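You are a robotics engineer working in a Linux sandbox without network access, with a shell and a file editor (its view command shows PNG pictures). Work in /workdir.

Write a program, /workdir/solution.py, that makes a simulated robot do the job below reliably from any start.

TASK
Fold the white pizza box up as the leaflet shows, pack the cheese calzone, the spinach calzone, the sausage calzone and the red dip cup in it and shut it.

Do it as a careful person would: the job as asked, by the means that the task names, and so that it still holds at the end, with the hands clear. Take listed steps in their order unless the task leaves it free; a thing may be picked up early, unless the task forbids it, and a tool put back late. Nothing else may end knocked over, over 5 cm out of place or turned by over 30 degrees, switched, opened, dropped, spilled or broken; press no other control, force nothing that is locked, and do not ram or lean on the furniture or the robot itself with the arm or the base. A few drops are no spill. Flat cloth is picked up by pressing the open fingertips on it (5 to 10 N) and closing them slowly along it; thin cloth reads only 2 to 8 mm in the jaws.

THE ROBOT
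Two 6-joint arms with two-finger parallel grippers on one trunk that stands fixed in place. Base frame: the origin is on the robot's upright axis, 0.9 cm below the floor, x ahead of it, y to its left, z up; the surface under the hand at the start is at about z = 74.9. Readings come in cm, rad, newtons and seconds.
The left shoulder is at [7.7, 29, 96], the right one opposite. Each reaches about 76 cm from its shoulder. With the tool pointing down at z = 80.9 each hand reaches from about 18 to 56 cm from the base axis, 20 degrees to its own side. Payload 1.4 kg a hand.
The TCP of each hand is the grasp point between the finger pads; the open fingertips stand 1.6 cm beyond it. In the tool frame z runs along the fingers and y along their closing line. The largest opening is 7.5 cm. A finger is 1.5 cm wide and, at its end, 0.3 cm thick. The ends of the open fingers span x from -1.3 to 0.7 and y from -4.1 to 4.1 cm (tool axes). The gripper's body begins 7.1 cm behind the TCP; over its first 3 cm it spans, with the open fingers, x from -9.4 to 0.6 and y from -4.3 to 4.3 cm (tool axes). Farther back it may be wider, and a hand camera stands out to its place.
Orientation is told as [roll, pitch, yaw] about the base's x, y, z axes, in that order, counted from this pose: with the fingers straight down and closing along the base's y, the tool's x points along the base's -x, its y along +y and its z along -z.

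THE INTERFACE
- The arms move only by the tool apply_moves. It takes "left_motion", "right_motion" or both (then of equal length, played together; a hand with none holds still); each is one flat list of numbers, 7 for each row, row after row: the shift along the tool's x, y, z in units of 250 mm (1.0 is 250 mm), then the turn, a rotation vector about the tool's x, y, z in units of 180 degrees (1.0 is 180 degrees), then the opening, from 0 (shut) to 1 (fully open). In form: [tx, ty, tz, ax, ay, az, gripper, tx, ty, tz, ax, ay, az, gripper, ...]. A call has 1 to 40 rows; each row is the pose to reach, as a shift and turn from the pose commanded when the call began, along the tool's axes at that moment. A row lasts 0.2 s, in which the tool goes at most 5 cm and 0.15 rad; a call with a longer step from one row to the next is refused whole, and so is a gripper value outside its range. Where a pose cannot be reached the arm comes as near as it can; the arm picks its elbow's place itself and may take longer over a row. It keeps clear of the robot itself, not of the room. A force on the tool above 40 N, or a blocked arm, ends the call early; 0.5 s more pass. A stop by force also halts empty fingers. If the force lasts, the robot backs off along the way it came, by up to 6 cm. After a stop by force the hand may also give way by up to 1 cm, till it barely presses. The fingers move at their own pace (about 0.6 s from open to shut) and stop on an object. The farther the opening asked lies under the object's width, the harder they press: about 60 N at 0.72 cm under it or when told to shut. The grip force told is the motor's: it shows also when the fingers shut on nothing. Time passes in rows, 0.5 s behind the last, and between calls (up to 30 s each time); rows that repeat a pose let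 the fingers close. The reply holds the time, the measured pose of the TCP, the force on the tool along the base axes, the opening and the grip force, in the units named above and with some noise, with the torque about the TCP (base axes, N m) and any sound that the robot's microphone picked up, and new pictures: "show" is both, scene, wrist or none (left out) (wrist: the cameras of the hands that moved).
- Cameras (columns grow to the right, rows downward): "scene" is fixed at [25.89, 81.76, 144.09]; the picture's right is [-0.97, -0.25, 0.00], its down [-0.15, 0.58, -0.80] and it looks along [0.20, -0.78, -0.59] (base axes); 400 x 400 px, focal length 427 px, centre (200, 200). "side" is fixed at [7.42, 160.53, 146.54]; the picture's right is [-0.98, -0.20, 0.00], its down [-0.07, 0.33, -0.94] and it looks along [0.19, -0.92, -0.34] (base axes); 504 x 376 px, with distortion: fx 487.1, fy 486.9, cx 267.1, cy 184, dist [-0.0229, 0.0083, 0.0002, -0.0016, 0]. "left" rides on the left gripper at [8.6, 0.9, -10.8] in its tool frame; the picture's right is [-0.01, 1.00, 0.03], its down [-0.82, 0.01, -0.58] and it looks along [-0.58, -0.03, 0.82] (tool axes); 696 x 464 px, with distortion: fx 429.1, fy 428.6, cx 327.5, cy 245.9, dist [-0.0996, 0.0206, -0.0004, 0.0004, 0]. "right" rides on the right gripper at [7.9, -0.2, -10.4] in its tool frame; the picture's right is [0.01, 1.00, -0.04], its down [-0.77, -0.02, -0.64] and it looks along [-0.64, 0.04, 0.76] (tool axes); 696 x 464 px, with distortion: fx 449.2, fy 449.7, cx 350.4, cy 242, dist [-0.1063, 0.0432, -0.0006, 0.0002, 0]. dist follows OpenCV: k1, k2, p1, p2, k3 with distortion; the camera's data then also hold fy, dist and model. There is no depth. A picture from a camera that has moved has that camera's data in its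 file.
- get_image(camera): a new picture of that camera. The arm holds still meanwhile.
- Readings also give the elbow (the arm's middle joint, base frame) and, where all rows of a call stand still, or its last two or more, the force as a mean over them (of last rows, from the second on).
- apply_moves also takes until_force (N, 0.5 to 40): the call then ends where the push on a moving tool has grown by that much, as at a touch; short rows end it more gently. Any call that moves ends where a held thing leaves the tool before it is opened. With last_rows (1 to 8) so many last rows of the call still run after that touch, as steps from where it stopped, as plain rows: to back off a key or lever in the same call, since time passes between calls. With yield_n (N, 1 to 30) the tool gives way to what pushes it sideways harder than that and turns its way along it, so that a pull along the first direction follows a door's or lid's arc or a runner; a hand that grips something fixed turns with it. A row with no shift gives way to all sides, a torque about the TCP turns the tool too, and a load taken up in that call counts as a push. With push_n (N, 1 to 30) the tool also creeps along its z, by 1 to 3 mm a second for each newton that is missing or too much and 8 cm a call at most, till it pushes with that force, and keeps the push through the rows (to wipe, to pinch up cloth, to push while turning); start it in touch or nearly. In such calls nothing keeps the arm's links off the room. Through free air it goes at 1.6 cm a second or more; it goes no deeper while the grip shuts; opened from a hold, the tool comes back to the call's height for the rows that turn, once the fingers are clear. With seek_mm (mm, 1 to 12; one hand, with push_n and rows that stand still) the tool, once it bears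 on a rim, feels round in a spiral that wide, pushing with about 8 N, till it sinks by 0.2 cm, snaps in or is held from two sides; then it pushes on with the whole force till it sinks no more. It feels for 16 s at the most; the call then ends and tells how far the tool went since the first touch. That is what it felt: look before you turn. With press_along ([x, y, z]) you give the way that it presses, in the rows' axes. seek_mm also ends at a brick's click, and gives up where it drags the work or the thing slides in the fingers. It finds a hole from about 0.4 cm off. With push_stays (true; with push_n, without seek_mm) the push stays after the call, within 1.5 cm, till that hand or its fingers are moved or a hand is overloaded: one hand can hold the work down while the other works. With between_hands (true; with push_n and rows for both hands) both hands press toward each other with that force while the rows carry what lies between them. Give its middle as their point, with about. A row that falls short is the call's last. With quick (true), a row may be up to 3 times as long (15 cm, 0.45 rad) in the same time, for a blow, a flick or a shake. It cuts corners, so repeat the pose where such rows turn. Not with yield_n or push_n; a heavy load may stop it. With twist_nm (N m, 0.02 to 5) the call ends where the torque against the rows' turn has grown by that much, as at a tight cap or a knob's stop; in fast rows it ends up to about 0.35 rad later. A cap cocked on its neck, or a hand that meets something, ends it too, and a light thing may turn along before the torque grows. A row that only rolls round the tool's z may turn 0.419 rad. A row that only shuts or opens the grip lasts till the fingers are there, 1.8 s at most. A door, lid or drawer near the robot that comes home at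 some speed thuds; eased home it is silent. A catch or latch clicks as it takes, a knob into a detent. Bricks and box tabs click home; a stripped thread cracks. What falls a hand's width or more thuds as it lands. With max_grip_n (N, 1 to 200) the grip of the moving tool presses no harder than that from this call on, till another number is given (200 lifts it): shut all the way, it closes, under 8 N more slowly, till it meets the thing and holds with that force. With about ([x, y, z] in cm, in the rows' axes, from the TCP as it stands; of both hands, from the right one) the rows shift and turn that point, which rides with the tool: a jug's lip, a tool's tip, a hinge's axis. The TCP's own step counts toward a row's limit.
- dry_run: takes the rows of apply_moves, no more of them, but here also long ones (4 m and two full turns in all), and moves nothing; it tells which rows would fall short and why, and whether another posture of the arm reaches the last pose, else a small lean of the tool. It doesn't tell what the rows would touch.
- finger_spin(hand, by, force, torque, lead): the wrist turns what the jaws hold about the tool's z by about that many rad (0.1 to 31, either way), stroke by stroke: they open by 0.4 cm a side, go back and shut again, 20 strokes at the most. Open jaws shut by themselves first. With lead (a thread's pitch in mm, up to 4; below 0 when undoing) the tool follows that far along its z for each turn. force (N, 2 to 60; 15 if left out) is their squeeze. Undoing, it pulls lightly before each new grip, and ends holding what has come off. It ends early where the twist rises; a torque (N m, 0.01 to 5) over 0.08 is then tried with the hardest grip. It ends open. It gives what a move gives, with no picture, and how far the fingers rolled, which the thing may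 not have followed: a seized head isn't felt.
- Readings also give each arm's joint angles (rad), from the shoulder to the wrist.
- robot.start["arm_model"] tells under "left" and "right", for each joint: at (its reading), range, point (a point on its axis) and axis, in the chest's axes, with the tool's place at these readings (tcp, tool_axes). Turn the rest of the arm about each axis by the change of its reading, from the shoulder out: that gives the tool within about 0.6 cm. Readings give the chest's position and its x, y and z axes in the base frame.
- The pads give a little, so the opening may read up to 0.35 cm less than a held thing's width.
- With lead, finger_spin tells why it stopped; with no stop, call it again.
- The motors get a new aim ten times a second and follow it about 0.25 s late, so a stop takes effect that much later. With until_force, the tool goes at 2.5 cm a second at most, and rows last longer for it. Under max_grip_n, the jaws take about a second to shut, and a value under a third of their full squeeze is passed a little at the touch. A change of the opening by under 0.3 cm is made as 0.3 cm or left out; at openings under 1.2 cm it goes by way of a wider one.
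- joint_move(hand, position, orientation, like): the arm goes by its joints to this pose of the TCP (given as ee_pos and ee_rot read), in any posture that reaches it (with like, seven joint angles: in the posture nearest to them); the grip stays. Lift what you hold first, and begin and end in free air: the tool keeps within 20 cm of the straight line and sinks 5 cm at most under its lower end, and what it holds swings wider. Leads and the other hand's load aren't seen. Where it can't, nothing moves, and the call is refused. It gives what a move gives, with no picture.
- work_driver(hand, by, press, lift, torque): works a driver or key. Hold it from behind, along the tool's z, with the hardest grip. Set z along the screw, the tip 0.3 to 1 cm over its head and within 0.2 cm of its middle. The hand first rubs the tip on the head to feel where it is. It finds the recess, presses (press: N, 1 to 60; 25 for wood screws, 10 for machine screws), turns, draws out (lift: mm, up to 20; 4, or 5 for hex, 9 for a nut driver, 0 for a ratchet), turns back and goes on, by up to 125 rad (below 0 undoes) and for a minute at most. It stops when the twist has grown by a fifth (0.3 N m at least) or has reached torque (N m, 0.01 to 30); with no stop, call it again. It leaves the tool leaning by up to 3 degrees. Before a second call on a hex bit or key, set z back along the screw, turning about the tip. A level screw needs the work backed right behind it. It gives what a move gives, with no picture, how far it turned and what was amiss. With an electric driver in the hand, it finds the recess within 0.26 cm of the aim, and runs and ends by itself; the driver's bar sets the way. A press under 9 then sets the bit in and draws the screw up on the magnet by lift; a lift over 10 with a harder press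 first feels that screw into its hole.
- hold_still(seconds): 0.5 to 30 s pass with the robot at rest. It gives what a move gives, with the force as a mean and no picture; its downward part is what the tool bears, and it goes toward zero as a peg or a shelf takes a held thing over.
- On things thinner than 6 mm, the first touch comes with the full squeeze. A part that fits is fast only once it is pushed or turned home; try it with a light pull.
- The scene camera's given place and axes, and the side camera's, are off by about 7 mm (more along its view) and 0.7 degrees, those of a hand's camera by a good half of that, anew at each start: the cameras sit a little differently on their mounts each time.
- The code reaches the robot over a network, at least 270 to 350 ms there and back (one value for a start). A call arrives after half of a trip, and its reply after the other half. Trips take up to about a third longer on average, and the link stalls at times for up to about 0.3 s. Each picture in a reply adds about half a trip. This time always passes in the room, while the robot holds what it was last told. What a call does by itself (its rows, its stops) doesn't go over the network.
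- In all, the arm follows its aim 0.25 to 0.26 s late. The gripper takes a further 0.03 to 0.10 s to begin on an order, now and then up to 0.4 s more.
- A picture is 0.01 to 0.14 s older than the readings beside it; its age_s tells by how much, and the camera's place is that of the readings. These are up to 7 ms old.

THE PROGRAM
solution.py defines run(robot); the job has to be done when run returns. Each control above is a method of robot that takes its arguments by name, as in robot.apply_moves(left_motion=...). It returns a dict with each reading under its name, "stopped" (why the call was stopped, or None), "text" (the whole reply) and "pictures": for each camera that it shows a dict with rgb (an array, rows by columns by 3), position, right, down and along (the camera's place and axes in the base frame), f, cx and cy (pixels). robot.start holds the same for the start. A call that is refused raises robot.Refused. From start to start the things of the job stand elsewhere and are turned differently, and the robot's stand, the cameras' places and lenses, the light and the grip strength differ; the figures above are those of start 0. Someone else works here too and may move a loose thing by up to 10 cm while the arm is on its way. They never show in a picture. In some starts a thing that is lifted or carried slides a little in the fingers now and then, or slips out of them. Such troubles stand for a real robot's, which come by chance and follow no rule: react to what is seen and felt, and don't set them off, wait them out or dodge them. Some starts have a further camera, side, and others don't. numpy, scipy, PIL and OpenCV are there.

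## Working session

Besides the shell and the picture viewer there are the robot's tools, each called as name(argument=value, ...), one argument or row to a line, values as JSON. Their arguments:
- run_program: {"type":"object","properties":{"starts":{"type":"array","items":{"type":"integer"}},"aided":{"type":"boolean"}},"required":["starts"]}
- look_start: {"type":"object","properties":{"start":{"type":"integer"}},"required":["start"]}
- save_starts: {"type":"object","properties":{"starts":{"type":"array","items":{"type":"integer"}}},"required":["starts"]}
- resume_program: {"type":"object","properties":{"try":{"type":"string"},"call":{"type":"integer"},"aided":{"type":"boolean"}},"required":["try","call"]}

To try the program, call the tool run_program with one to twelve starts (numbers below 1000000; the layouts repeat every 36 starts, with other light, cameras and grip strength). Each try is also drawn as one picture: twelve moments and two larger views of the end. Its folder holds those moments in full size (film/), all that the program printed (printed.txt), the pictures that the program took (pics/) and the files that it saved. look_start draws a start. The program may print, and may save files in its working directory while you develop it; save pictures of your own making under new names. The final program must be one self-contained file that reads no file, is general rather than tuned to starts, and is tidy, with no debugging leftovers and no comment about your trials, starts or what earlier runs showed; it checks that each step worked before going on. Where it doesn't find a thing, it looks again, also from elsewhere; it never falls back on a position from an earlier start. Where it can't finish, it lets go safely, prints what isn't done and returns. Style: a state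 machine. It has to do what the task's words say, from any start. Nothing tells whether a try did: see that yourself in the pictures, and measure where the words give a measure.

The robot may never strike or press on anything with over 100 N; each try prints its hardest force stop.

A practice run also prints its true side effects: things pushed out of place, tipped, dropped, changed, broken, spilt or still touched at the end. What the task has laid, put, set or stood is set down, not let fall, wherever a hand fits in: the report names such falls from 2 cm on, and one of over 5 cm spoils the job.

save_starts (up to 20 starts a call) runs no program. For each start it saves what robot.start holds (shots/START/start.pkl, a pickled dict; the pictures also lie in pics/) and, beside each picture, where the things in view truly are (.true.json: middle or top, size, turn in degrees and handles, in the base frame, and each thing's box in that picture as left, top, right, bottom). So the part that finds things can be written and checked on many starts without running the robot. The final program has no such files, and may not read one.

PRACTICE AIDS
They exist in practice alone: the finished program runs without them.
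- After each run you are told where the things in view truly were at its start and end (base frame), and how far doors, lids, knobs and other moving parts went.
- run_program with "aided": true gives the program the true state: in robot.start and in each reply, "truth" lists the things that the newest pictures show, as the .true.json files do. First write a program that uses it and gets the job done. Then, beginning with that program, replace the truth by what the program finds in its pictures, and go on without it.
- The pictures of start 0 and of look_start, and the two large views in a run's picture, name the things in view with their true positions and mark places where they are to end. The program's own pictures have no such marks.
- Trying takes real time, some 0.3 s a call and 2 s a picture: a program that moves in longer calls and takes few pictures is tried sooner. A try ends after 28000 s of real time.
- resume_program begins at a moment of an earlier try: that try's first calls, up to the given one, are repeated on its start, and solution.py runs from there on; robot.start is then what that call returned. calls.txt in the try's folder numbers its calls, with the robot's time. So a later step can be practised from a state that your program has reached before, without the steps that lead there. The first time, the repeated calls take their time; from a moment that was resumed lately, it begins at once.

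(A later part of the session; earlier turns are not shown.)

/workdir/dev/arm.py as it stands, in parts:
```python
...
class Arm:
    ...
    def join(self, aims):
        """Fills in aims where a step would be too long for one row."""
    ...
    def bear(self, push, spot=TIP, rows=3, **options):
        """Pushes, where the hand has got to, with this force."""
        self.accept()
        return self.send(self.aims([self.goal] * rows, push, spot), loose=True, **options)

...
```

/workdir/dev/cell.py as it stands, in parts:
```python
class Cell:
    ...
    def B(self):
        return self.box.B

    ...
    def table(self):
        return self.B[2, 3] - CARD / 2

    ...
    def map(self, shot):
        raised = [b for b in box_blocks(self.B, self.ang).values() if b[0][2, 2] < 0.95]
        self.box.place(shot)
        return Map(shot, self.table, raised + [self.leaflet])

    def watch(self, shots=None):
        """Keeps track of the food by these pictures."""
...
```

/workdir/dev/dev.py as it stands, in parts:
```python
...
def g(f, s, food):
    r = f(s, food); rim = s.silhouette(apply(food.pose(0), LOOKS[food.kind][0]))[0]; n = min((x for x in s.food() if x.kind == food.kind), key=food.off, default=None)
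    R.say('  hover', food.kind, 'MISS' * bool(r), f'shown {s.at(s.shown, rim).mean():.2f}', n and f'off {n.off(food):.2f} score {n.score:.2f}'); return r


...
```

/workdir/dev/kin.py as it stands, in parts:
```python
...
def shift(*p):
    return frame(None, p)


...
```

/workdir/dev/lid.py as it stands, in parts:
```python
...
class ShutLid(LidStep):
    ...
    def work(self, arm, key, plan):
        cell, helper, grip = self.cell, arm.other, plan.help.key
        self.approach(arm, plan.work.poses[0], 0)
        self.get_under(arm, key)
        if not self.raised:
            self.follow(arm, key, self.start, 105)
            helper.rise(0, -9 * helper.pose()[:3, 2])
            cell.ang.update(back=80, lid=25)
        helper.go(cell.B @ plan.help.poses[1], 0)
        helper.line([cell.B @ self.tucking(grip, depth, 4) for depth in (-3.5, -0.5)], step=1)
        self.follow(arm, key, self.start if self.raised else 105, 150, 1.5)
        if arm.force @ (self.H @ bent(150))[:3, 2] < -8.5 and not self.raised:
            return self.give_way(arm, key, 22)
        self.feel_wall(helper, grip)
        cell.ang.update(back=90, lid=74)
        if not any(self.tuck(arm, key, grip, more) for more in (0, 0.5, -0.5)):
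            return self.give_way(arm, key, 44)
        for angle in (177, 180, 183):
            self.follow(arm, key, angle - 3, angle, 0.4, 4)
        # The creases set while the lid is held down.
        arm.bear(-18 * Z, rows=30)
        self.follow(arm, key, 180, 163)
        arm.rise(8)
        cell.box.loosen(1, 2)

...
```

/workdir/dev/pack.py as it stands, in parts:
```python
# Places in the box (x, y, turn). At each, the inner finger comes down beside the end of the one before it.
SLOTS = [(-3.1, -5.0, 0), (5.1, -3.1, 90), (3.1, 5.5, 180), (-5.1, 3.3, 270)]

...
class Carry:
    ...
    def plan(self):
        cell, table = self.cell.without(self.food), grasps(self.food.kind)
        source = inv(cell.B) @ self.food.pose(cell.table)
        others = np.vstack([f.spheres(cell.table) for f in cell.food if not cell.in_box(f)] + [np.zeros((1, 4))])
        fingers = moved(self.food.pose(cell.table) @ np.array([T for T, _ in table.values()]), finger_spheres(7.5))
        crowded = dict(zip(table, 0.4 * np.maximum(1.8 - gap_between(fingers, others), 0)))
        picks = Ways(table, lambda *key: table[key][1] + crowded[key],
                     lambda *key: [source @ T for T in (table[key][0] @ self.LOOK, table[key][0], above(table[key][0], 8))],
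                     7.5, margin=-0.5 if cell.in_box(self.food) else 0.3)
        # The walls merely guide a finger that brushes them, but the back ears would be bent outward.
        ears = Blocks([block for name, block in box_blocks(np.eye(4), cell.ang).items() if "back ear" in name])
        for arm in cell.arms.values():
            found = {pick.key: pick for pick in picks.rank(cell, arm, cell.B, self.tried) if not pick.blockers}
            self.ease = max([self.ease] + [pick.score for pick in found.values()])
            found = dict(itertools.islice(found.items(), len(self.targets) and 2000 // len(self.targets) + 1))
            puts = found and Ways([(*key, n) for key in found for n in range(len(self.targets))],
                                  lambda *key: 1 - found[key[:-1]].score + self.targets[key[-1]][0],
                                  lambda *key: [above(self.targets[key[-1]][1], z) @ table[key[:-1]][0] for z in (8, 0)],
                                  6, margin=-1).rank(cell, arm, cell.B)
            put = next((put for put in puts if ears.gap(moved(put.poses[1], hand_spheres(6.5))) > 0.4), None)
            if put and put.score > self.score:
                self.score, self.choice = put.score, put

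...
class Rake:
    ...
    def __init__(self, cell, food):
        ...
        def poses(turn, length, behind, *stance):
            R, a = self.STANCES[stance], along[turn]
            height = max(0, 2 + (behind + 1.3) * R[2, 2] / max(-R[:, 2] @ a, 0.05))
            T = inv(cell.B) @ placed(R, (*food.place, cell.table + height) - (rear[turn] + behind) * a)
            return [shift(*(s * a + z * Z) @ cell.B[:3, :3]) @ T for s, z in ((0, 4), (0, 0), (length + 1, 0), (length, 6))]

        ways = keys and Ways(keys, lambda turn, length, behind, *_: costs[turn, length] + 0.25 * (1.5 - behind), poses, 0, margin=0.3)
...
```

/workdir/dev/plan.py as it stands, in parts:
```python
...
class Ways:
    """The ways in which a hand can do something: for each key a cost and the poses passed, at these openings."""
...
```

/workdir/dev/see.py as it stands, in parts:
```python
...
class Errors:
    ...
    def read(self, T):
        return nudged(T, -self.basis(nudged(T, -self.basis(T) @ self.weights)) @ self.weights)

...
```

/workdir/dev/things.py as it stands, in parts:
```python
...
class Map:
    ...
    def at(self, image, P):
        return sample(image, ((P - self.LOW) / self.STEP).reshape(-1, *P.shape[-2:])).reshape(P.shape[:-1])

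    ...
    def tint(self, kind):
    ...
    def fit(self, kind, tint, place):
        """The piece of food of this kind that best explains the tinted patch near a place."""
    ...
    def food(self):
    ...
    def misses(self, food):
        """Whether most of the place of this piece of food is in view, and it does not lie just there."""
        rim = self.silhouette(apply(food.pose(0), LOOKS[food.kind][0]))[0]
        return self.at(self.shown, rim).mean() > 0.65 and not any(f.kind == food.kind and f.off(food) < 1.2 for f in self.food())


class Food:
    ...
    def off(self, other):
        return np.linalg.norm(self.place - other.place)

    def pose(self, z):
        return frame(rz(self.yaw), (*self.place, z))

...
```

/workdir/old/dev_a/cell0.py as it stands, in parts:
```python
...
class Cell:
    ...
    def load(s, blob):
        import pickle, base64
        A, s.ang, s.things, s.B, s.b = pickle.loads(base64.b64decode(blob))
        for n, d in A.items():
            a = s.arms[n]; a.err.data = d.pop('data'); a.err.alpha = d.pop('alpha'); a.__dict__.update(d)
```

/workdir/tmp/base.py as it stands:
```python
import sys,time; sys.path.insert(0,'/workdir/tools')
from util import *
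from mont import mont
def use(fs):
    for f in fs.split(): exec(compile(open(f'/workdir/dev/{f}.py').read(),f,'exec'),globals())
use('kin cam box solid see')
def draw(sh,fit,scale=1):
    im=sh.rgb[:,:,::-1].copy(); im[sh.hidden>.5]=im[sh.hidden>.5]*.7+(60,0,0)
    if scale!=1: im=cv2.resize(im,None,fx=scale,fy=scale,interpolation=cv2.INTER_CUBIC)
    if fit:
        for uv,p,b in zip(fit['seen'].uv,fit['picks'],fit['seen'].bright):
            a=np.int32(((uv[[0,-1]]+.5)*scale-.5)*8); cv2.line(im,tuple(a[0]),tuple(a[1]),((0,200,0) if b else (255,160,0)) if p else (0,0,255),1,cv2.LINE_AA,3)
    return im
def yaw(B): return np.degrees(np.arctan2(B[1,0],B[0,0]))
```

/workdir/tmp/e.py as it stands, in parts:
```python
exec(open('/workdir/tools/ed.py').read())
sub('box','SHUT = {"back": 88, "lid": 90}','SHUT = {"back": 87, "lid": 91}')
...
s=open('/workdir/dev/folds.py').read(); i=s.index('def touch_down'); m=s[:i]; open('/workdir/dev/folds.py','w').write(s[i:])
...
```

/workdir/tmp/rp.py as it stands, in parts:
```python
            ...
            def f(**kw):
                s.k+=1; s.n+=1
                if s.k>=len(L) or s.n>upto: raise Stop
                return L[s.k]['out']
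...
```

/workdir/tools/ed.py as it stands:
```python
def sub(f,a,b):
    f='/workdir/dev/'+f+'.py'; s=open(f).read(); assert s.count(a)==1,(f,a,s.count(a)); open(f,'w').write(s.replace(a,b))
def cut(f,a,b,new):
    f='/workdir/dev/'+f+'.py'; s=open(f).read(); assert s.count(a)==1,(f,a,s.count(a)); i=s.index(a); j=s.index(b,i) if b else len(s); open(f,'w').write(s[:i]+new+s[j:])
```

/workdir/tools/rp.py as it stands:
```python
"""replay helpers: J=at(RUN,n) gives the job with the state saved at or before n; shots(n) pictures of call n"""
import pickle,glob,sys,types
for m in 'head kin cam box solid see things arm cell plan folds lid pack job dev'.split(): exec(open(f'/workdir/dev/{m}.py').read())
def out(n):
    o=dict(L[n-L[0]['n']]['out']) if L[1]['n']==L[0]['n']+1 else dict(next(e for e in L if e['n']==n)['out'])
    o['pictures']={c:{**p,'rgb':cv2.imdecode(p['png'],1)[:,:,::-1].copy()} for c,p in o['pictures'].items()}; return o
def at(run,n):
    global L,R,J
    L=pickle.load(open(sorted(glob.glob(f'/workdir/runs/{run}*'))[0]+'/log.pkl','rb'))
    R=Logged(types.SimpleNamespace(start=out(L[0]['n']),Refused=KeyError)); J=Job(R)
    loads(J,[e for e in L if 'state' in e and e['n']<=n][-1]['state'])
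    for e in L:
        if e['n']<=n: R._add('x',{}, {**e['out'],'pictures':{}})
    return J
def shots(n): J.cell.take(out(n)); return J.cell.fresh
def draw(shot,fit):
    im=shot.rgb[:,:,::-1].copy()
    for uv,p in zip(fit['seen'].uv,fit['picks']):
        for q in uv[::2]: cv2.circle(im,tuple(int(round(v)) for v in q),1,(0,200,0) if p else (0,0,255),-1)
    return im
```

```bash
cd /workdir && export OMP_NUM_THREADS=1 && python3 - <<'P'
exec(open('/workdir/tools/ed.py').read())
sub('pack','''            return [shift(*(s * a + z * Z) @ cell.B[:3, :3]) @ T for s, z in ((0, 4), (0, 0), (length + 1, 0), (length, 6))]
''','''            path = [4 * Z, *np.linspace(0 * a, (length + 1) * a, 5), length * a + 6 * Z]
            return [shift(*way @ cell.B[:3, :3]) @ T for way in path]
''')
sub('pack','SLOTS = [(-3.1, -5.0, 0), (5.1, -3.1, 90), (3.1, 5.5, 180), (-5.1, 3.3, 270)]','SLOTS = [(-2.9, -5.0, 0), (5.1, -2.6, 90), (2.6, 5.7, 180), (-5.2, 3.6, 270)]')
sub('things','''        return self.at(self.shown, rim).mean() > 0.65 and not any(f.kind == food.kind and f.off(food) < 1.2 for f in self.food())
''','''        seen = self.fit(food.kind, self.tint(food.kind), food.place)
        return self.at(self.shown, rim).mean() > 0.65 and (seen.score < 0.4 or seen.off(food) > 1.4)
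''')
sub('lid','arm.bear(-18 * Z, rows=30)','arm.bear(-13 * Z, rows=30)')
sub('dev','''n = min((x for x in s.food() if x.kind == food.kind), key=food.off, default=None)''','''n = s.fit(food.kind, s.tint(food.kind), food.place)''')
P
./ln 092 'hover.*MISS' ; ./ln 092 'FAULT' 150
```

```text
== 092_start361
[401]   hover cup MISS shown 1.00 None
== 092_start366
== 092_start368
== 092_start376
== 092_start381
[580]   hover cup MISS shown 1.00 None
== 092_start387
== 092_start389
[509]   hover cup MISS shown 1.00 None
[533]   hover cup MISS shown 1.00 None
== 092_start390
== 092_start391
[552]   hover cup MISS shown 0.95 None
== 092_start392
[620]   hover calzone MISS shown 0.85 None
== 092_start394
[500]   hover calzone MISS shown 0.97 off 5.79 score 0.73
== 092_start395
[469]   hover cup MISS shown 1.00 None
[475]   hover cup MISS shown 1.00 None
== 092_start361
[441] FAULT PACK right arm: the arm can't take that pose from this posture
== 092_start366
== 092_start368
[502] FAULT PACK a calzone is out of reach
[513] FAULT PACK a calzone is out of reach
[524] FAULT PACK a calzone is out of reach
[535] FAULT PACK a calzone is out of reach
[546] FAULT PACK a calzone is out of reach
[557] FAULT PACK a calzone is out of reach
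[568] FAULT PACK a calzone is out of reach
[579] FAULT PACK a calzone is out of reach
[590] FAULT PACK a calzone is out of reach
== 092_start376
== 092_start381
[512] FAULT PACK left arm: stopped in row 5 (left hand): the held thing left the tool; the commanded pose is now the measured o
== 092_start387
[425] FAULT FLAPS right arm: stopped in row 3 (right hand): the force on the tool passed its limit at 43 N (the readings are fro
== 092_start389
[606] FAULT SHUT right arm: stopped in row 22 (right hand): the force on the tool passed its limit at 64 N (the readings are fr
== 092_start390
== 092_start391
== 092_start392
[184] FAULT EARS left arm: the arm would meet the robot's body
[438] FAULT FLAPS right arm: stopped in row 7 (right hand): the force on the tool passed its limit at 40 N (the readings are fro
[545] FAULT PACK right arm: the arm can't take that pose from this posture
== 092_start394
[527] FAULT PACK left arm: stopped in row 9 (left hand): the held thing left the tool; the commanded pose is now the measured o
[548] FAULT PACK left arm: stopped in row 8 (left hand): the held thing left the tool; the commanded pose is now the measured o
[569] FAULT PACK left arm: stopped in row 8 (left hand): the held thing left the tool; the commanded pose is now the measured o
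[622] FAULT PACK the box has moved
[702] FAULT SHUT right arm: stopped in row 5 (right hand): the force on the tool passed its limit at 55 N (the readings are fro
== 092_start395
```

```bash
cd /workdir && export OMP_NUM_THREADS=1 && cat > tools/hv.py <<'P'
exec(open('/workdir/tools/rp.py').read())
for d in sorted(glob.glob(f'/workdir/runs/{sys.argv[1]}*')):
    res=[]
    for l in open(d+'/notes.txt'):
        if 'hover' not in l: continue
        n=int(l[1:].split(']')[0]); J=at(d.split('/')[-1],n); c=J.cell
        k=max(e['n'] for e in L if e['n']<n and e['out']['pictures'])
        s=shots(n)[0]; tip=c.arms[s.camera].pose()[:2,3]
        food=min(c.food,key=lambda f:np.linalg.norm(f.place-tip)); food.doubt+=1
        c.watch(shots(k)); m=c.map(shots(n)[0]); f=m.fit(food.kind,m.tint(food.kind),food.place)
        res.append(f"{food.kind[:2]}{'MISS'*bool(m.misses(food))}{'(was)'*('MISS' in l)} {f.off(food):.1f}/{f.score:.2f}")
    print(d[-3:],'; '.join(res),flush=True)
P
python3 tools/hv.py 092_start39 & python3 tools/hv.py 092_start3[678]; wait
```

```text
390 
361 cu(was) 0.2/0.65; ca 0.4/0.91; cu 6.6/0.00; cu 0.0/0.72; ca 6.6/0.00; ca 0.2/0.95
366 ca 4.8/0.02
391 ca 6.6/0.00; cu 1.0/0.65; ca(was) 6.6/0.00; cu 0.6/0.00; caMISS 1.8/0.81; ca 0.6/0.83; caMISS 1.6/0.83; ca 0.2/0.90; cu 6.6/0.00
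368 ca 6.6/0.00; ca 6.6/0.00; ca 6.6/0.00; cu 6.6/0.00
376 ca 6.6/0.00; ca 6.6/0.00; cu 0.4/0.62; cu 6.6/0.00; ca 6.6/0.00
381 ca 0.3/0.88; ca 0.2/0.89; ca 0.3/0.88; ca 6.6/0.00; cu(was) 0.9/0.67; cu 1.0/0.00; ca 6.6/0.00; cu 6.6/0.00; ca 0.1/0.82
392 cu 6.6/0.00; cu 6.6/0.00; cu 6.6/0.00; cu 6.6/0.00; ca 6.6/0.00; ca 6.6/0.00; cu(was) 6.6/0.00; ca 0.0/0.73; ca 0.5/0.78; ca 0.5/0.76; ca 0.6/0.69; ca 1.6/0.64; ca 0.7/0.79; ca 1.0/0.71; ca 0.4/0.00; ca 0.3/0.78
387 cu 0.2/0.74; cu 0.6/0.77; cu 6.6/0.00; ca 0.2/0.90; cu 6.6/0.00; ca 0.7/0.67; ca 0.0/0.89; ca 6.6/0.00
394 ca 0.1/0.94; ca 0.4/0.90; cu 0.4/0.61; cu(was) 6.6/0.00; ca 0.8/0.00; cu 6.6/0.00; cu 6.6/0.00; cu 6.6/0.00; cu 6.6/0.00; ca 6.6/0.00; ca 0.6/0.87; ca 0.3/0.86
389 ca 0.3/0.86; ca 0.4/0.85; cu 6.6/0.00; ca 6.6/0.00; cu(was) 1.0/0.63; cu 0.6/0.65; ca(was) 6.6/0.00
395 ca 0.7/0.90; ca 0.5/0.90; ca 6.6/0.00; cu(was) 0.5/0.63; cu(was) 0.3/0.62; cu 6.6/0.00; ca 0.4/0.95
```

```bash
cd /workdir && python3 tools/lg.py 092_start361 437 443 | cut -c1-160; python3 tools/lg.py 092_start392 541 547| cut -c1-160; python3 tools/lg.py 092_start392 181 185| cut -c1-160; python3 - <<'P'
import pickle
for r,n in (('361',441),('392',545),('392',184)):
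    L=pickle.load(open(f'/workdir/runs/092_start{r}/log.pkl','rb')); o=L[n]['out']
    print([l for l in o['text'].split('\n') if 'reach' in l or 'angles' in l or 'ee_' in l], L[n]['tag'])
P
./ln 092_start361 'Carry' 150; ./ln 092_start392 'Carry|^\[184' 150
```

```text
437 r settle<put 5.2,-3.1,7.3 F -0,-1,-4 w4.72 g6 box 0.0,0.0 -0  
438 r line<put 5.5,-2.9,0.9 F 1,1,4 w4.72 g6 box 0.0,0.0 -0  
439 r settle<put 5.1,-3.3,1.2 F -5,-6,-2 w4.72 g6 box 0.0,0.0 -0  
440 r settle<put 4.9,-3.4,1.1 F -4,-6,-1 w4.72 g5 box 0.0,0.0 -0  
441 r jaws<put 5.0,-3.3,1.0 F -1,0,-0 w5.92 g0 box 0.0,0.0 -0  
442 l bear<release 16.9,-31.7,22.2 F -2,-3,2 w7.52 g0 box 0.0,0.0 -0  
443 l jaws<release 16.9,-31.7,22.2 F -3,-2,1 w7.52 g0 box 0.0,0.0 -0  
541 r settle<put 3.3,5.6,7.3 F -1,-0,-4 w4.7 g5 box 0.0,0.0 -0  
542 r line<put 3.3,5.2,1.0 F -1,-1,2 w4.7 g5 box 0.0,0.0 -0  
543 r settle<put 3.3,5.2,0.9 F 0,-2,4 w4.7 g4 box 0.0,0.0 -0  
544 r settle<put 3.3,5.2,0.9 F -2,-3,3 w4.72 g5 box 0.0,0.0 -0  
545 r jaws<put 3.2,5.2,1.0 F -1,-2,-0 w5.92 g0 box 0.0,0.0 -0  
546 l bear<release 19.1,-27.8,22.4 F -4,-1,0 w7.47 g0 box 0.0,0.0 -0  
547 l jaws<release 19.1,-27.8,22.4 F -4,-1,1 w7.47 g0 box 0.0,0.0 -0  
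181 l work<ears 2.2,-19.1,0.2 F 0,0,8 w6.22 g1 box 0.0,-0.3 -1  
182 l bear<work 3.0,-18.8,-0.4 F 4,-1,29 w6.22 g1 box 0.0,-0.3 -1  
183 l jaws<work 2.9,-18.8,-0.4 F 4,-1,27 w5.95 g7 box 0.0,-0.4 -1  
184 l through<work 3.0,-18.9,-0.4 F 3,-4,27 w5.7 g14 box 0.0,-0.4 -1  
185 r bear<release 10.4,59.3,22.2 F -3,1,0 w7.5 g0 box 0.0,0.0 -0  
['left_ee_pos: [26.68, 44.67, 97.07]', 'left_ee_rot: [0.04, -0.171, 0.442]', 'left_joint angles: [-0.581, -0.066, 0.0, 1.913, 1.121, 1.587, -0.14]', 'right_ee_pos: [37.46, 15.02, 76.13]', 'right_ee_rot: [0.037, -0.443, 1.487]', 'right_joint angles: [0.922, 1.124, 0.0, 0.988, 0.667, 1.307, -0.525]', "right hand out of reach, approached as far as the arm can: row 1 (row 1: the arm can't take that pose from this posture; short by 0.0 cm and 0.052 rad)"] jaws<put<bring<carry<pack
['left_ee_pos: [27.48, 43.63, 97.11]', 'left_ee_rot: [-0.009, -0.145, 0.536]', 'left_joint angles: [-0.569, -0.035, 0.0, 1.88, 1.15, 1.559, -0.031]', 'right_ee_pos: [41.46, 11.7, 76.31]', 'right_ee_rot: [0.049, -0.501, -0.054]', 'right_joint angles: [0.92, 1.087, 0.0, 1.058, 0.656, 1.95, 0.895]', "right hand out of reach, approached as far as the arm can: row 1 (row 1: the arm can't take that pose from this posture; short by 0.0 cm and 0.07 rad)"] jaws<put<bring<carry<pack
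['left_ee_pos: [36.79, 33.73, 74.24]', 'left_ee_rot: [-0.083, -0.492, 0.036]', 'left_joint angles: [-0.183, 0.417, 0.0, 2.506, -0.26, 1.419, -0.129]', "left hand out of reach, approached as far as the arm can: row 1 (row 1: the arm would meet the robot's body; short by 0.8 cm and 0.017 rad)", 'right_ee_pos: [27.48, -44.86, 97.45]', 'right_ee_rot: [-0.049, -0.206, -0.472]', 'right_joint angles: [-0.571, -0.068, 0.0, 1.899, 1.103, 1.599, -0.098]'] through<work<ears
== 092_start361
[402] 396 Carry cup [ 30. -40.] r(260,0,-10,0,0,35) v0.95 to [5.2 6.2]-30 seen [ 8.8 52.3] 0.3 true [ 9.6 52.2  1.1] 0
[419] 402 Carry calzone [31. 39.] l(0,0,0,0,0,4) v0.82 to [3.1 5.5]180 w4.88 d[-0.  -0.   0.2] seen [3.6 5.2] 0.3 true [3.7 5.1 1.2] 0
[441] 419 Carry calzone [ 60. -38.] r(0,0,-25,0,0,3) v0.71 to [ 5.1 -3.1]-90 w4.72 d[ 0.  -0.   0.2] seen [-20.3  48.6] 0.3 true [ 9.6 52.2  1.2] 0
[473] 455 Carry cup [ 31. -40.] r(280,0,25,0,0,14) v0.43 to [-5.2  6.2]60 w5.4 d[-0.   0.   0.1] seen [-5.3  6. ] 0.2 true [-5.3  6.   1.5] 0
[504] 485 Carry calzone [52. 36.] l(0,0,-5,0,0,1) v0.77 to [-3.1 -5. ]180 w4.8 d[0.2 0.  0.1] seen [-3.6 -4.8] 0.3 true [-2.8 -4.9  1.5] 5
== 092_start392
[72] 56 Carry calzone [44. 25.] l(0,0,-25,0,0,28) v0.07 to [0. 3.]120 w4.7 d[0.1 0.  0. ] seen [-0.2  3.6] 0.6 true [0.5 2.8 1.2] 0
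[88] 72 Carry calzone [ 42. -12.] r(0,0,0,0,0,0) v0.73 to [16.7 41. ]173 w4.72 d[-0.  0.  0.] seen [16.7 41. ] 0.3 true [17.  41.   0.9] 0
[184] 175 Pinch inner l(-30,1,2.5,46)  v0.36 ^16 inner=16(7) rim=0(0) | 39.8 14.9 178 e0.2,0.4,0
[184] FAULT EARS left arm: the arm would meet the robot's body
[545] 527 Carry calzone [ 42. -63.] r(180,0,-25,0,0,5) v0.53 to [3.1 5.5]-0 w4.7 d[ 0.1 -0.   0. ] seen [-0.9 76.9] 0.3 true [12.5 67.3  0.9] 0
[577] 559 Carry calzone [ 30. -51.] r(0,14,-45,0,0,3) v0.34 to [ 5.1 -3.1]-90 w4.75 d[0.2 0.  0.1] seen [ 4.9 -3.5] 0.3 true [ 5.2 -3.3  1.2] 0
[597] 577 Carry cup [ 25. -40.] r(40,0,30,0,0,2) v0.23 to [ 0. 21.]60 w5.4 d[0. 0. 0.] seen [-0.1 21. ] 0.2 true [-0.1 21.2  1.4] 0
[615] 597 Carry cup [44. -6.] l(340,0,-30,0,0,17) v0.88 to [-5.2  6.2]150 w5.47 d[-0.3  0.1 -0.2] seen [-5.3  6. ] 0.2 true [-5.3  6.1  1.4] 0
[706] 689 Carry calzone [61. 30.] l(0,14,-40,0,0,3) v0.10 to [ 0. 21.]90 w4.92 d[-0.1 -0.  -0. ] seen [-0.1 20.8] 0.3 true [-0.  21.1  1.2] 0
[720] 706 Carry calzone [44. -6.] l(0,0,-25,0,0,1) v0.65 to [-3.1 -5. ]180 w4.72 d[-0.3 -0.  -0. ] seen [-3.7 -4.8] 0.5 true [-2.7 -4.9  1.4] 4
```

```bash
cd /workdir && export OMP_NUM_THREADS=1 && python3 - <<'P'
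exec(open('/workdir/tools/ed.py').read())
sub('pack','SLOTS = [(-2.9, -5.0, 0), (5.1, -2.6, 90), (2.6, 5.7, 180), (-5.2, 3.6, 270)]','SLOTS = [(-3.0, -5.0, 0), (5.35, -2.6, 90), (2.7, 5.7, 180), (-5.35, 3.8, 270)]')
sub('pack','6, margin=-1).rank','6, margin=-1.2).rank')
P
sed -i 's/s=shots(n)\[0\]; tip/c.take(out(n-1)); s=shots(n)[0]; tip/; s/c.watch(shots(k)); m=/c.watch(shots(k)); c.take(out(n-1)); m=/' tools/hv.py
python3 tools/hv.py 092_start39 & python3 tools/hv.py 092_start3[678]; wait
```

```text
390 
361 cu(was) 0.1/0.58; ca 0.4/0.90; ca 0.5/0.82; cu 0.4/0.72; ca 0.3/0.82; ca 0.3/0.94
366 ca 0.3/0.90
391 ca 0.1/0.93; cu 0.6/0.68; cu(was) 0.5/0.71; cu 0.2/0.00; ca 0.1/0.76; ca 0.2/0.82; ca 0.5/0.85; ca 0.0/0.90; ca 0.3/0.85
368 ca 0.1/0.84; cu 0.4/0.69; cu 0.3/0.77; ca 0.5/0.80
376 ca 0.3/0.87; ca 0.1/0.91; cu 0.4/0.63; ca 0.3/0.95; ca 0.3/0.84
381 ca 0.1/0.88; ca 0.1/0.89; ca 0.1/0.88; ca 0.1/0.75; cu(was) 0.9/0.57; cu 0.5/0.00; cu 0.5/0.69; ca 0.7/0.84; ca 0.1/0.82
392 ca 0.3/0.91; ca 0.2/0.90; ca 0.2/0.72; ca 2.0/0.00; cu 0.2/0.70; cu 0.6/0.70; caMISS(was) 2.5/0.56; ca 0.2/0.78; ca 0.2/0.80; ca 0.6/0.73; ca 0.5/0.69; ca 1.1/0.67; ca 0.1/0.78; ca 1.0/0.69; ca 0.1/0.00; ca 0.3/0.78
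387 cu 0.1/0.75; cu 0.4/0.78; ca 0.8/0.79; ca 0.1/0.90; ca 0.3/0.83; ca 0.4/0.74; ca 0.1/0.90; ca 0.4/0.85
389 ca 0.3/0.86; ca 0.1/0.85; ca 0.3/0.00; ca 0.8/0.00; cu(was) 0.9/0.58; cu 0.2/0.62; cu(was) 0.3/0.74
394 ca 0.1/0.93; ca 0.2/0.91; cu 0.3/0.65; caMISS(was) 4.5/0.40; ca 0.7/0.00; ca 0.2/0.77; ca 0.8/0.79; ca 0.1/0.81; ca 0.3/0.79; ca 0.4/0.90; ca 0.2/0.88; ca 0.3/0.86
395 ca 0.2/0.86; ca 0.1/0.88; ca 0.5/0.75; cu(was) 0.2/0.58; cu(was) 0.4/0.59; caMISS 1.6/0.73; ca 0.3/0.94
```

```bash
cd /workdir && export OMP_NUM_THREADS=1 && python3 - <<'P'
exec(open('/workdir/tools/ed.py').read())
sub('pack','''        picks = Ways(table, lambda *key: table[key][1] + crowded[key],
''','''        # A grasp that is not square to a calzone holds less well, which counts for more after a slip.
        picks = Ways(table, lambda *key: table[key][1] + crowded[key] + 0.015 * min(len(self.tried), 2) * abs(key[1]),
''')
P
./mk x8 && ./mockall; grep -h END tmp/m0.txt tmp/m1.txt | cut -c1-100 | awk '{printf "%s | ", $0} END {print ""}'
```

```text
Still running in the background as job /tmp/bash_jobs.1000/13f2c3f1a7f0 (pid 22147).
```

```bash
cd /workdir && cat /tmp/bash_jobs.1000/13f2c3f1a7f0/stdout | sed 's/END CHECK faults/F/g'
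```

```text
0 [635] F 0 cpu 37 moves 7 carries 7 | 2 [598] F 0 cpu 23 moves 4 carries 7 | 4 [562] F 0 cpu 21 moves 4 carries 4 | 6 [602] F 0 cpu 41 moves 6 carries 6 | 8 [592] F 0 cpu 45 moves 4 carries 5 | 10 [618] F 0 cpu 32 moves 4 carries 7 | 12 [614] F 0 cpu 44 moves 8 carries 5 | 14 [603] F 0 cpu 52 moves 9 carries 4 | 16 [623] F 0 cpu 31 moves 8 carries 6 | 18 [585] F 0 cpu 21 moves 7 carries 4 | 20 [606] F 0 cpu 48 moves 4 carries 7 | 22 [601] F 0 cpu 27 moves 3 carries 7 | 24 [614] F 0 cpu 25 moves 7 carries 6 | 26 [605] F 0 cpu 32 moves 5 carries 6 | 28 [614] F 0 cpu 77 moves 7 carries 5 | 30 [639] F 0 cpu 39 moves 7 carries 7 | 32 [655] F 0 cpu 33 moves 4 carries 7 | 34 [593] F 0 cpu 45 moves 5 carries 5 | 1 [579] F 0 cpu 27 moves 3 carries 5 | 3 [643] F 0 cpu 42 moves 9 carries 6 | 5 [621] F 0 cpu 50 moves 7 carries 6 | 7 [579] F 0 cpu 52 moves 6 carries 4 | 9 [606] F 0 cpu 30 moves 8 carries 5 | 11 [595] F 0 cpu 41 moves 4 carries 6 | 13 [568] F 0 cpu 46 moves 4 carries 4 | 15 [610] F 0 cpu 42 moves 9 carries 5 | 17 [631] F 0 cpu 34 moves 5 carries 7 | 19 [562] F 0 cpu 23 moves 4 carries 4 | 21 [590] F 0 cpu 22 moves 6 carries 5 | 23 [585] F 0 cpu 28 moves 6 carries 4 | 25 [599] F 0 cpu 31 moves 2 carries 7 | 27 [635] F 0 cpu 27 moves 7 carries 7 | 29 [577] F 0 cpu 44 moves 4 carries 5 | 31 [621] F 0 cpu 37 moves 7 carries 5 | 33 [644] F 0 cpu 46 moves 9 carries 6 | 35 [597] F 0 cpu 21 moves 5 carries 6 | 
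```

run_program(
  starts=[398,399,400,401,403,405,406,407,408,415,424,429],
  aided=true,
)

```text
start 398: the program ran to its end; ended at 1991 s after 640 calls; force stops 0; side effects: none; picture: runs/093_start398/film.png
truly, at the start (base frame, cm): white pizza box middle [49.5, 4.4, 74.9], turned 162.0 degrees; cheese calzone middle [40.6, 34.6, 75.8], turned -76.0 degrees; white pizza box inside top [49.4, 4.3, 75.0], turned 162.0 degrees; spinach calzone middle [61.3, 38.4, 75.8], turned -29.0 degrees; sausage calzone middle [67.7, -34.7, 75.8], turned 156.0 degrees; red dip cup middle [70.8, -42.8, 76.0], turned -67.0 degrees; white pizza box right side middle [37.3, 8.4, 74.9], turned to 0.0 degrees (shut 90.0, open 0.0); white pizza box right front ear middle [41.4, 21.0, 74.9], turned to 0.0 degrees (shut 90.0, open 0.0); white pizza box lid flap middle [37.7, -32.2, 74.9], turned to 0.0 degrees (shut 90.0, open 0.0); white pizza box right back ear middle [33.2, -4.3, 74.9], turned to 0.0 degrees (shut 90.0, open 0.0); white pizza box front wall middle [53.6, 17.1, 74.9], turned to -0.0 degrees (shut 90.0, open 0.0); white pizza box wall top middle [54.5, 20.0, 74.9], turned to -0.0 degrees (shut 90.0, open 0.0); white pizza box inner wall middle [55.4, 22.8, 74.9], turned to -0.0 degrees (shut 90.0, open 0.0); white pizza box back wall middle [45.4, -8.3, 74.9], turned to -0.0 degrees (shut 90.0, open 0.0); white pizza box right lid wing middle [30.1, -17.2, 74.9], turned to 0.0 degrees (shut 90.0, open 0.0); white pizza box lid middle [41.5, -20.4, 74.9], turned to 0.0 degrees (shut 90.0, open 0.0)
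truly, at the end (base frame, cm): white pizza box middle [41.7, 14.0, 74.9], turned 176.0 degrees; cheese calzone middle [37.9, 8.7, 76.1], turned -5.0 degrees; white pizza box inside top [41.6, 13.8, 75.0], turned 176.0 degrees; spinach calzone middle [36.7, 18.0, 76.1], turned -97.0 degrees; sausage calzone middle [44.6, 18.9, 76.1], turned 176.0 degrees; red dip cup middle [46.4, 7.8, 76.3], turned 55.0 degrees; white pizza box right front ear middle [35.3, 24.8, 77.6], turned to 89.6 degrees (shut 90.0, open 0.0); white pizza box wall top middle [42.5, 24.3, 80.2], turned to 81.1 degrees (shut 90.0, open 0.0); white pizza box front wall middle [42.5, 24.6, 77.5], turned to 89.5 degrees (shut 90.0, open 0.0); white pizza box inner wall middle [42.4, 23.9, 77.7], turned to 98.0 degrees (shut 90.0, open 0.0); white pizza box lid flap middle [42.4, 23.5, 77.3], turned to 86.3 degrees (shut 90.0, open 0.0); white pizza box right side middle [31.5, 14.8, 77.5], turned to 89.6 degrees (shut 90.0, open 0.0); white pizza box right lid wing middle [31.9, 14.4, 77.7], turned to 89.5 degrees (shut 90.0, open 0.0); white pizza box left front ear middle [49.7, 23.7, 77.6], turned to 89.6 degrees (shut 90.0, open 0.0); white pizza box lid middle [41.6, 13.3, 79.8], turned to 93.6 degrees (shut 90.0, open 0.0); white pizza box left lid wing middle [51.1, 12.9, 77.7], turned to 95.8 degrees (shut 90.0, open 0.0)
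truly, parts that move: white pizza box right side turns from 90 (shut) to 0 (open) degrees: 0 at the start, 0 to 144 on the way, 89.6 at the end; white pizza box right front ear turns from 90 (shut) to 0 (open) degrees: 0 at the start, -21.4 to 152.6 on the way, 89.6 at the end; white pizza box lid flap turns from 90 (shut) to 0 (open) degrees: 0 at the start, 0 to 120.2 on the way, 86.3 at the end; white pizza box right back ear turns from 90 (shut) to 0 (open) degrees: 0 at the start, -21.4 to 163.6 on the way, 89.5 at the end; white pizza box front wall turns from 90 (shut) to 0 (open) degrees: -0 at the start, -0.1 to 91.2 on the way, 89.5 at the end; white pizza box wall top turns from 90 (shut) to 0 (open) degrees: -0 at the start, -0.6 to 81.5 on the way, 81.1 at the end; white pizza box inner wall turns from 90 (shut) to 0 (open) degrees: -0 at the start, -0 to 124.4 on the way, 98 at the end; white pizza box back wall turns from 90 (shut) to 0 (open) degrees: -0 at the start, -0.4 to 90.5 on the way, 88.2 at the end
[640] END CHECK faults 0 cpu 218

start 399: the program ran to its end; ended at 2147 s after 681 calls; force stops 0; side effects: none; picture: runs/093_start399/film.png
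truly, at the start (base frame, cm): white pizza box middle [42.3, 1.0, 75.1], turned 167.0 degrees; cheese calzone middle [54.0, -54.3, 76.0], turned 153.0 degrees; white pizza box inside top [42.3, 0.8, 75.3], turned 167.0 degrees; spinach calzone middle [75.6, 29.1, 76.0], turned -4.0 degrees; sausage calzone middle [49.2, 38.9, 76.0], turned -42.0 degrees; red dip cup middle [24.9, -39.3, 76.3], turned 67.0 degrees; white pizza box right back ear middle [26.9, -9.1, 75.1], turned to 0.0 degrees (shut 90.0, open 0.0); white pizza box right lid wing middle [25.0, -22.3, 75.1], turned to 0.0 degrees (shut 90.0, open 0.0); white pizza box back wall middle [39.4, -12.0, 75.1], turned to -0.0 degrees (shut 90.0, open 0.0); white pizza box lid middle [36.6, -24.5, 75.1], turned to 0.0 degrees (shut 90.0, open 0.0); white pizza box right side middle [29.8, 3.8, 75.1], turned to 0.0 degrees (shut 90.0, open 0.0); white pizza box left back ear middle [51.9, -14.7, 75.1], turned to 0.0 degrees (shut 90.0, open 0.0); white pizza box left lid wing middle [48.0, -27.4, 75.1], turned to 0.0 degrees (shut 90.0, open 0.0); white pizza box lid flap middle [33.9, -36.5, 75.1], turned to 0.0 degrees (shut 90.0, open 0.0); white pizza box left side middle [54.8, -1.8, 75.1], turned to 0.0 degrees (shut 90.0, open 0.0); white pizza box right front ear middle [32.7, 16.7, 75.1], turned to -0.0 degrees (shut 90.0, open 0.0)
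truly, at the end (base frame, cm): white pizza box middle [44.6, 16.4, 75.1], turned 179.0 degrees; cheese calzone middle [39.2, 19.4, 76.3], turned -90.0 degrees; white pizza box inside top [44.6, 16.3, 75.3], turned 179.0 degrees; spinach calzone middle [50.1, 12.9, 76.3], turned -91.0 degrees; sausage calzone middle [41.7, 10.7, 76.3], turned 0.0 degrees; white pizza box right front ear middle [37.5, 26.9, 77.8], turned to 89.6 degrees (shut 90.0, open 0.0); white pizza box wall top middle [44.8, 26.8, 80.5], turned to 80.7 degrees (shut 90.0, open 0.0); white pizza box front wall middle [44.8, 27.1, 77.8], turned to 89.5 degrees (shut 90.0, open 0.0); white pizza box lid flap middle [44.8, 26.0, 78.5], turned to 88.0 degrees (shut 90.0, open 0.0); white pizza box inner wall middle [44.8, 26.4, 77.9], turned to 98.4 degrees (shut 90.0, open 0.0); white pizza box right side middle [34.4, 16.6, 77.8], turned to 89.6 degrees (shut 90.0, open 0.0); white pizza box right lid wing middle [34.9, 16.3, 78.5], turned to 89.8 degrees (shut 90.0, open 0.0); white pizza box left front ear middle [52.0, 26.7, 77.8], turned to 89.6 degrees (shut 90.0, open 0.0); white pizza box lid middle [44.6, 15.7, 80.6], turned to 91.7 degrees (shut 90.0, open 0.0); filling hopper middle [44.2, -77.1, 78.2], turned 64.0 degrees; white pizza box left lid wing middle [54.1, 16.0, 78.5], turned to 94.4 degrees (shut 90.0, open 0.0)
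truly, parts that move: white pizza box right back ear turns from 90 (shut) to 0 (open) degrees: 0 at the start, -20 to 168.2 on the way, 89.5 at the end; white pizza box right lid wing turns from 90 (shut) to 0 (open) degrees: 0 at the start, 0 to 168 on the way, 89.8 at the end; white pizza box back wall turns from 90 (shut) to 0 (open) degrees: -0 at the start, -0.1 to 90.5 on the way, 87.6 at the end; white pizza box lid turns from 90 (shut) to 0 (open) degrees: 0 at the start, -3.6 to 93.9 on the way, 91.7 at the end; white pizza box right side turns from 90 (shut) to 0 (open) degrees: 0 at the start, 0 to 143.5 on the way, 89.6 at the end; white pizza box left back ear turns from 90 (shut) to 0 (open) degrees: 0 at the start, -8.3 to 167.3 on the way, 89.5 at the end; white pizza box left lid wing turns from 90 (shut) to 0 (open) degrees: 0 at the start, 0 to 172 on the way, 94.4 at the end; white pizza box lid flap turns from 90 (shut) to 0 (open) degrees: 0 at the start, 0 to 134.7 on the way, 88 at the end
[681] END CHECK faults 0 cpu 233

start 400: the program ran to its end; ended at 2248 s after 698 calls; force stops 0; side effects: none; picture: runs/093_start400/film.png
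truly, at the start (base frame, cm): white pizza box middle [47.8, 12.9, 74.3], turned -167.0 degrees; cheese calzone middle [53.7, 49.6, 75.2], turned -90.0 degrees; white pizza box inside top [47.8, 12.7, 74.5], turned -167.0 degrees; spinach calzone middle [75.0, -23.3, 75.2], turned -135.0 degrees; sausage calzone middle [39.8, 50.2, 75.2], turned 90.0 degrees; red dip cup middle [49.9, -36.9, 75.5], turned 29.0 degrees; white pizza box right back ear middle [38.4, -2.9, 74.3], turned to 0.0 degrees (shut 90.0, open 0.0); white pizza box right lid wing middle [42.4, -15.6, 74.3], turned to 0.0 degrees (shut 90.0, open 0.0); white pizza box right side middle [35.3, 10.0, 74.3], turned to 0.0 degrees (shut 90.0, open 0.0); white pizza box right front ear middle [32.3, 22.9, 74.3], turned to -0.0 degrees (shut 90.0, open 0.0); white pizza box back wall middle [50.9, -0.1, 74.3], turned to -0.0 degrees (shut 90.0, open 0.0); white pizza box front wall middle [44.7, 25.9, 74.3], turned to -0.0 degrees (shut 90.0, open 0.0); white pizza box lid middle [53.8, -12.5, 74.3], turned to 0.0 degrees (shut 90.0, open 0.0); white pizza box wall top middle [44.0, 28.8, 74.3], turned to -0.0 degrees (shut 90.0, open 0.0); white pizza box inner wall middle [43.3, 31.6, 74.3], turned to 0.0 degrees (shut 90.0, open 0.0); white pizza box lid flap middle [56.7, -24.5, 74.3], turned to 0.0 degrees (shut 90.0, open 0.0)
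truly, at the end (base frame, cm): white pizza box middle [39.0, 7.9, 74.3], turned 178.0 degrees; cheese calzone middle [34.3, 11.4, 75.5], turned 87.0 degrees; white pizza box inside top [39.0, 7.8, 74.5], turned 178.0 degrees; spinach calzone middle [44.4, 4.8, 75.5], turned -90.0 degrees; sausage calzone middle [35.4, 2.0, 75.5], turned -3.0 degrees; red dip cup middle [44.1, 12.7, 75.8], turned -9.0 degrees; white pizza box right front ear middle [32.1, 18.5, 77.0], turned to 89.6 degrees (shut 90.0, open 0.0); white pizza box wall top middle [39.3, 18.3, 79.7], turned to 80.2 degrees (shut 90.0, open 0.0); white pizza box front wall middle [39.3, 18.6, 77.0], turned to 89.6 degrees (shut 90.0, open 0.0); white pizza box lid flap middle [39.3, 17.5, 78.0], turned to 88.6 degrees (shut 90.0, open 0.0); white pizza box inner wall middle [39.3, 17.9, 77.1], turned to 98.9 degrees (shut 90.0, open 0.0); white pizza box left front ear middle [46.6, 18.1, 77.0], turned to 89.6 degrees (shut 90.0, open 0.0); white pizza box right lid wing middle [29.3, 7.9, 77.8], turned to 89.5 degrees (shut 90.0, open 0.0); white pizza box right side middle [28.9, 8.2, 77.0], turned to 89.6 degrees (shut 90.0, open 0.0); white pizza box lid middle [39.0, 7.2, 79.9], turned to 90.9 degrees (shut 90.0, open 0.0)
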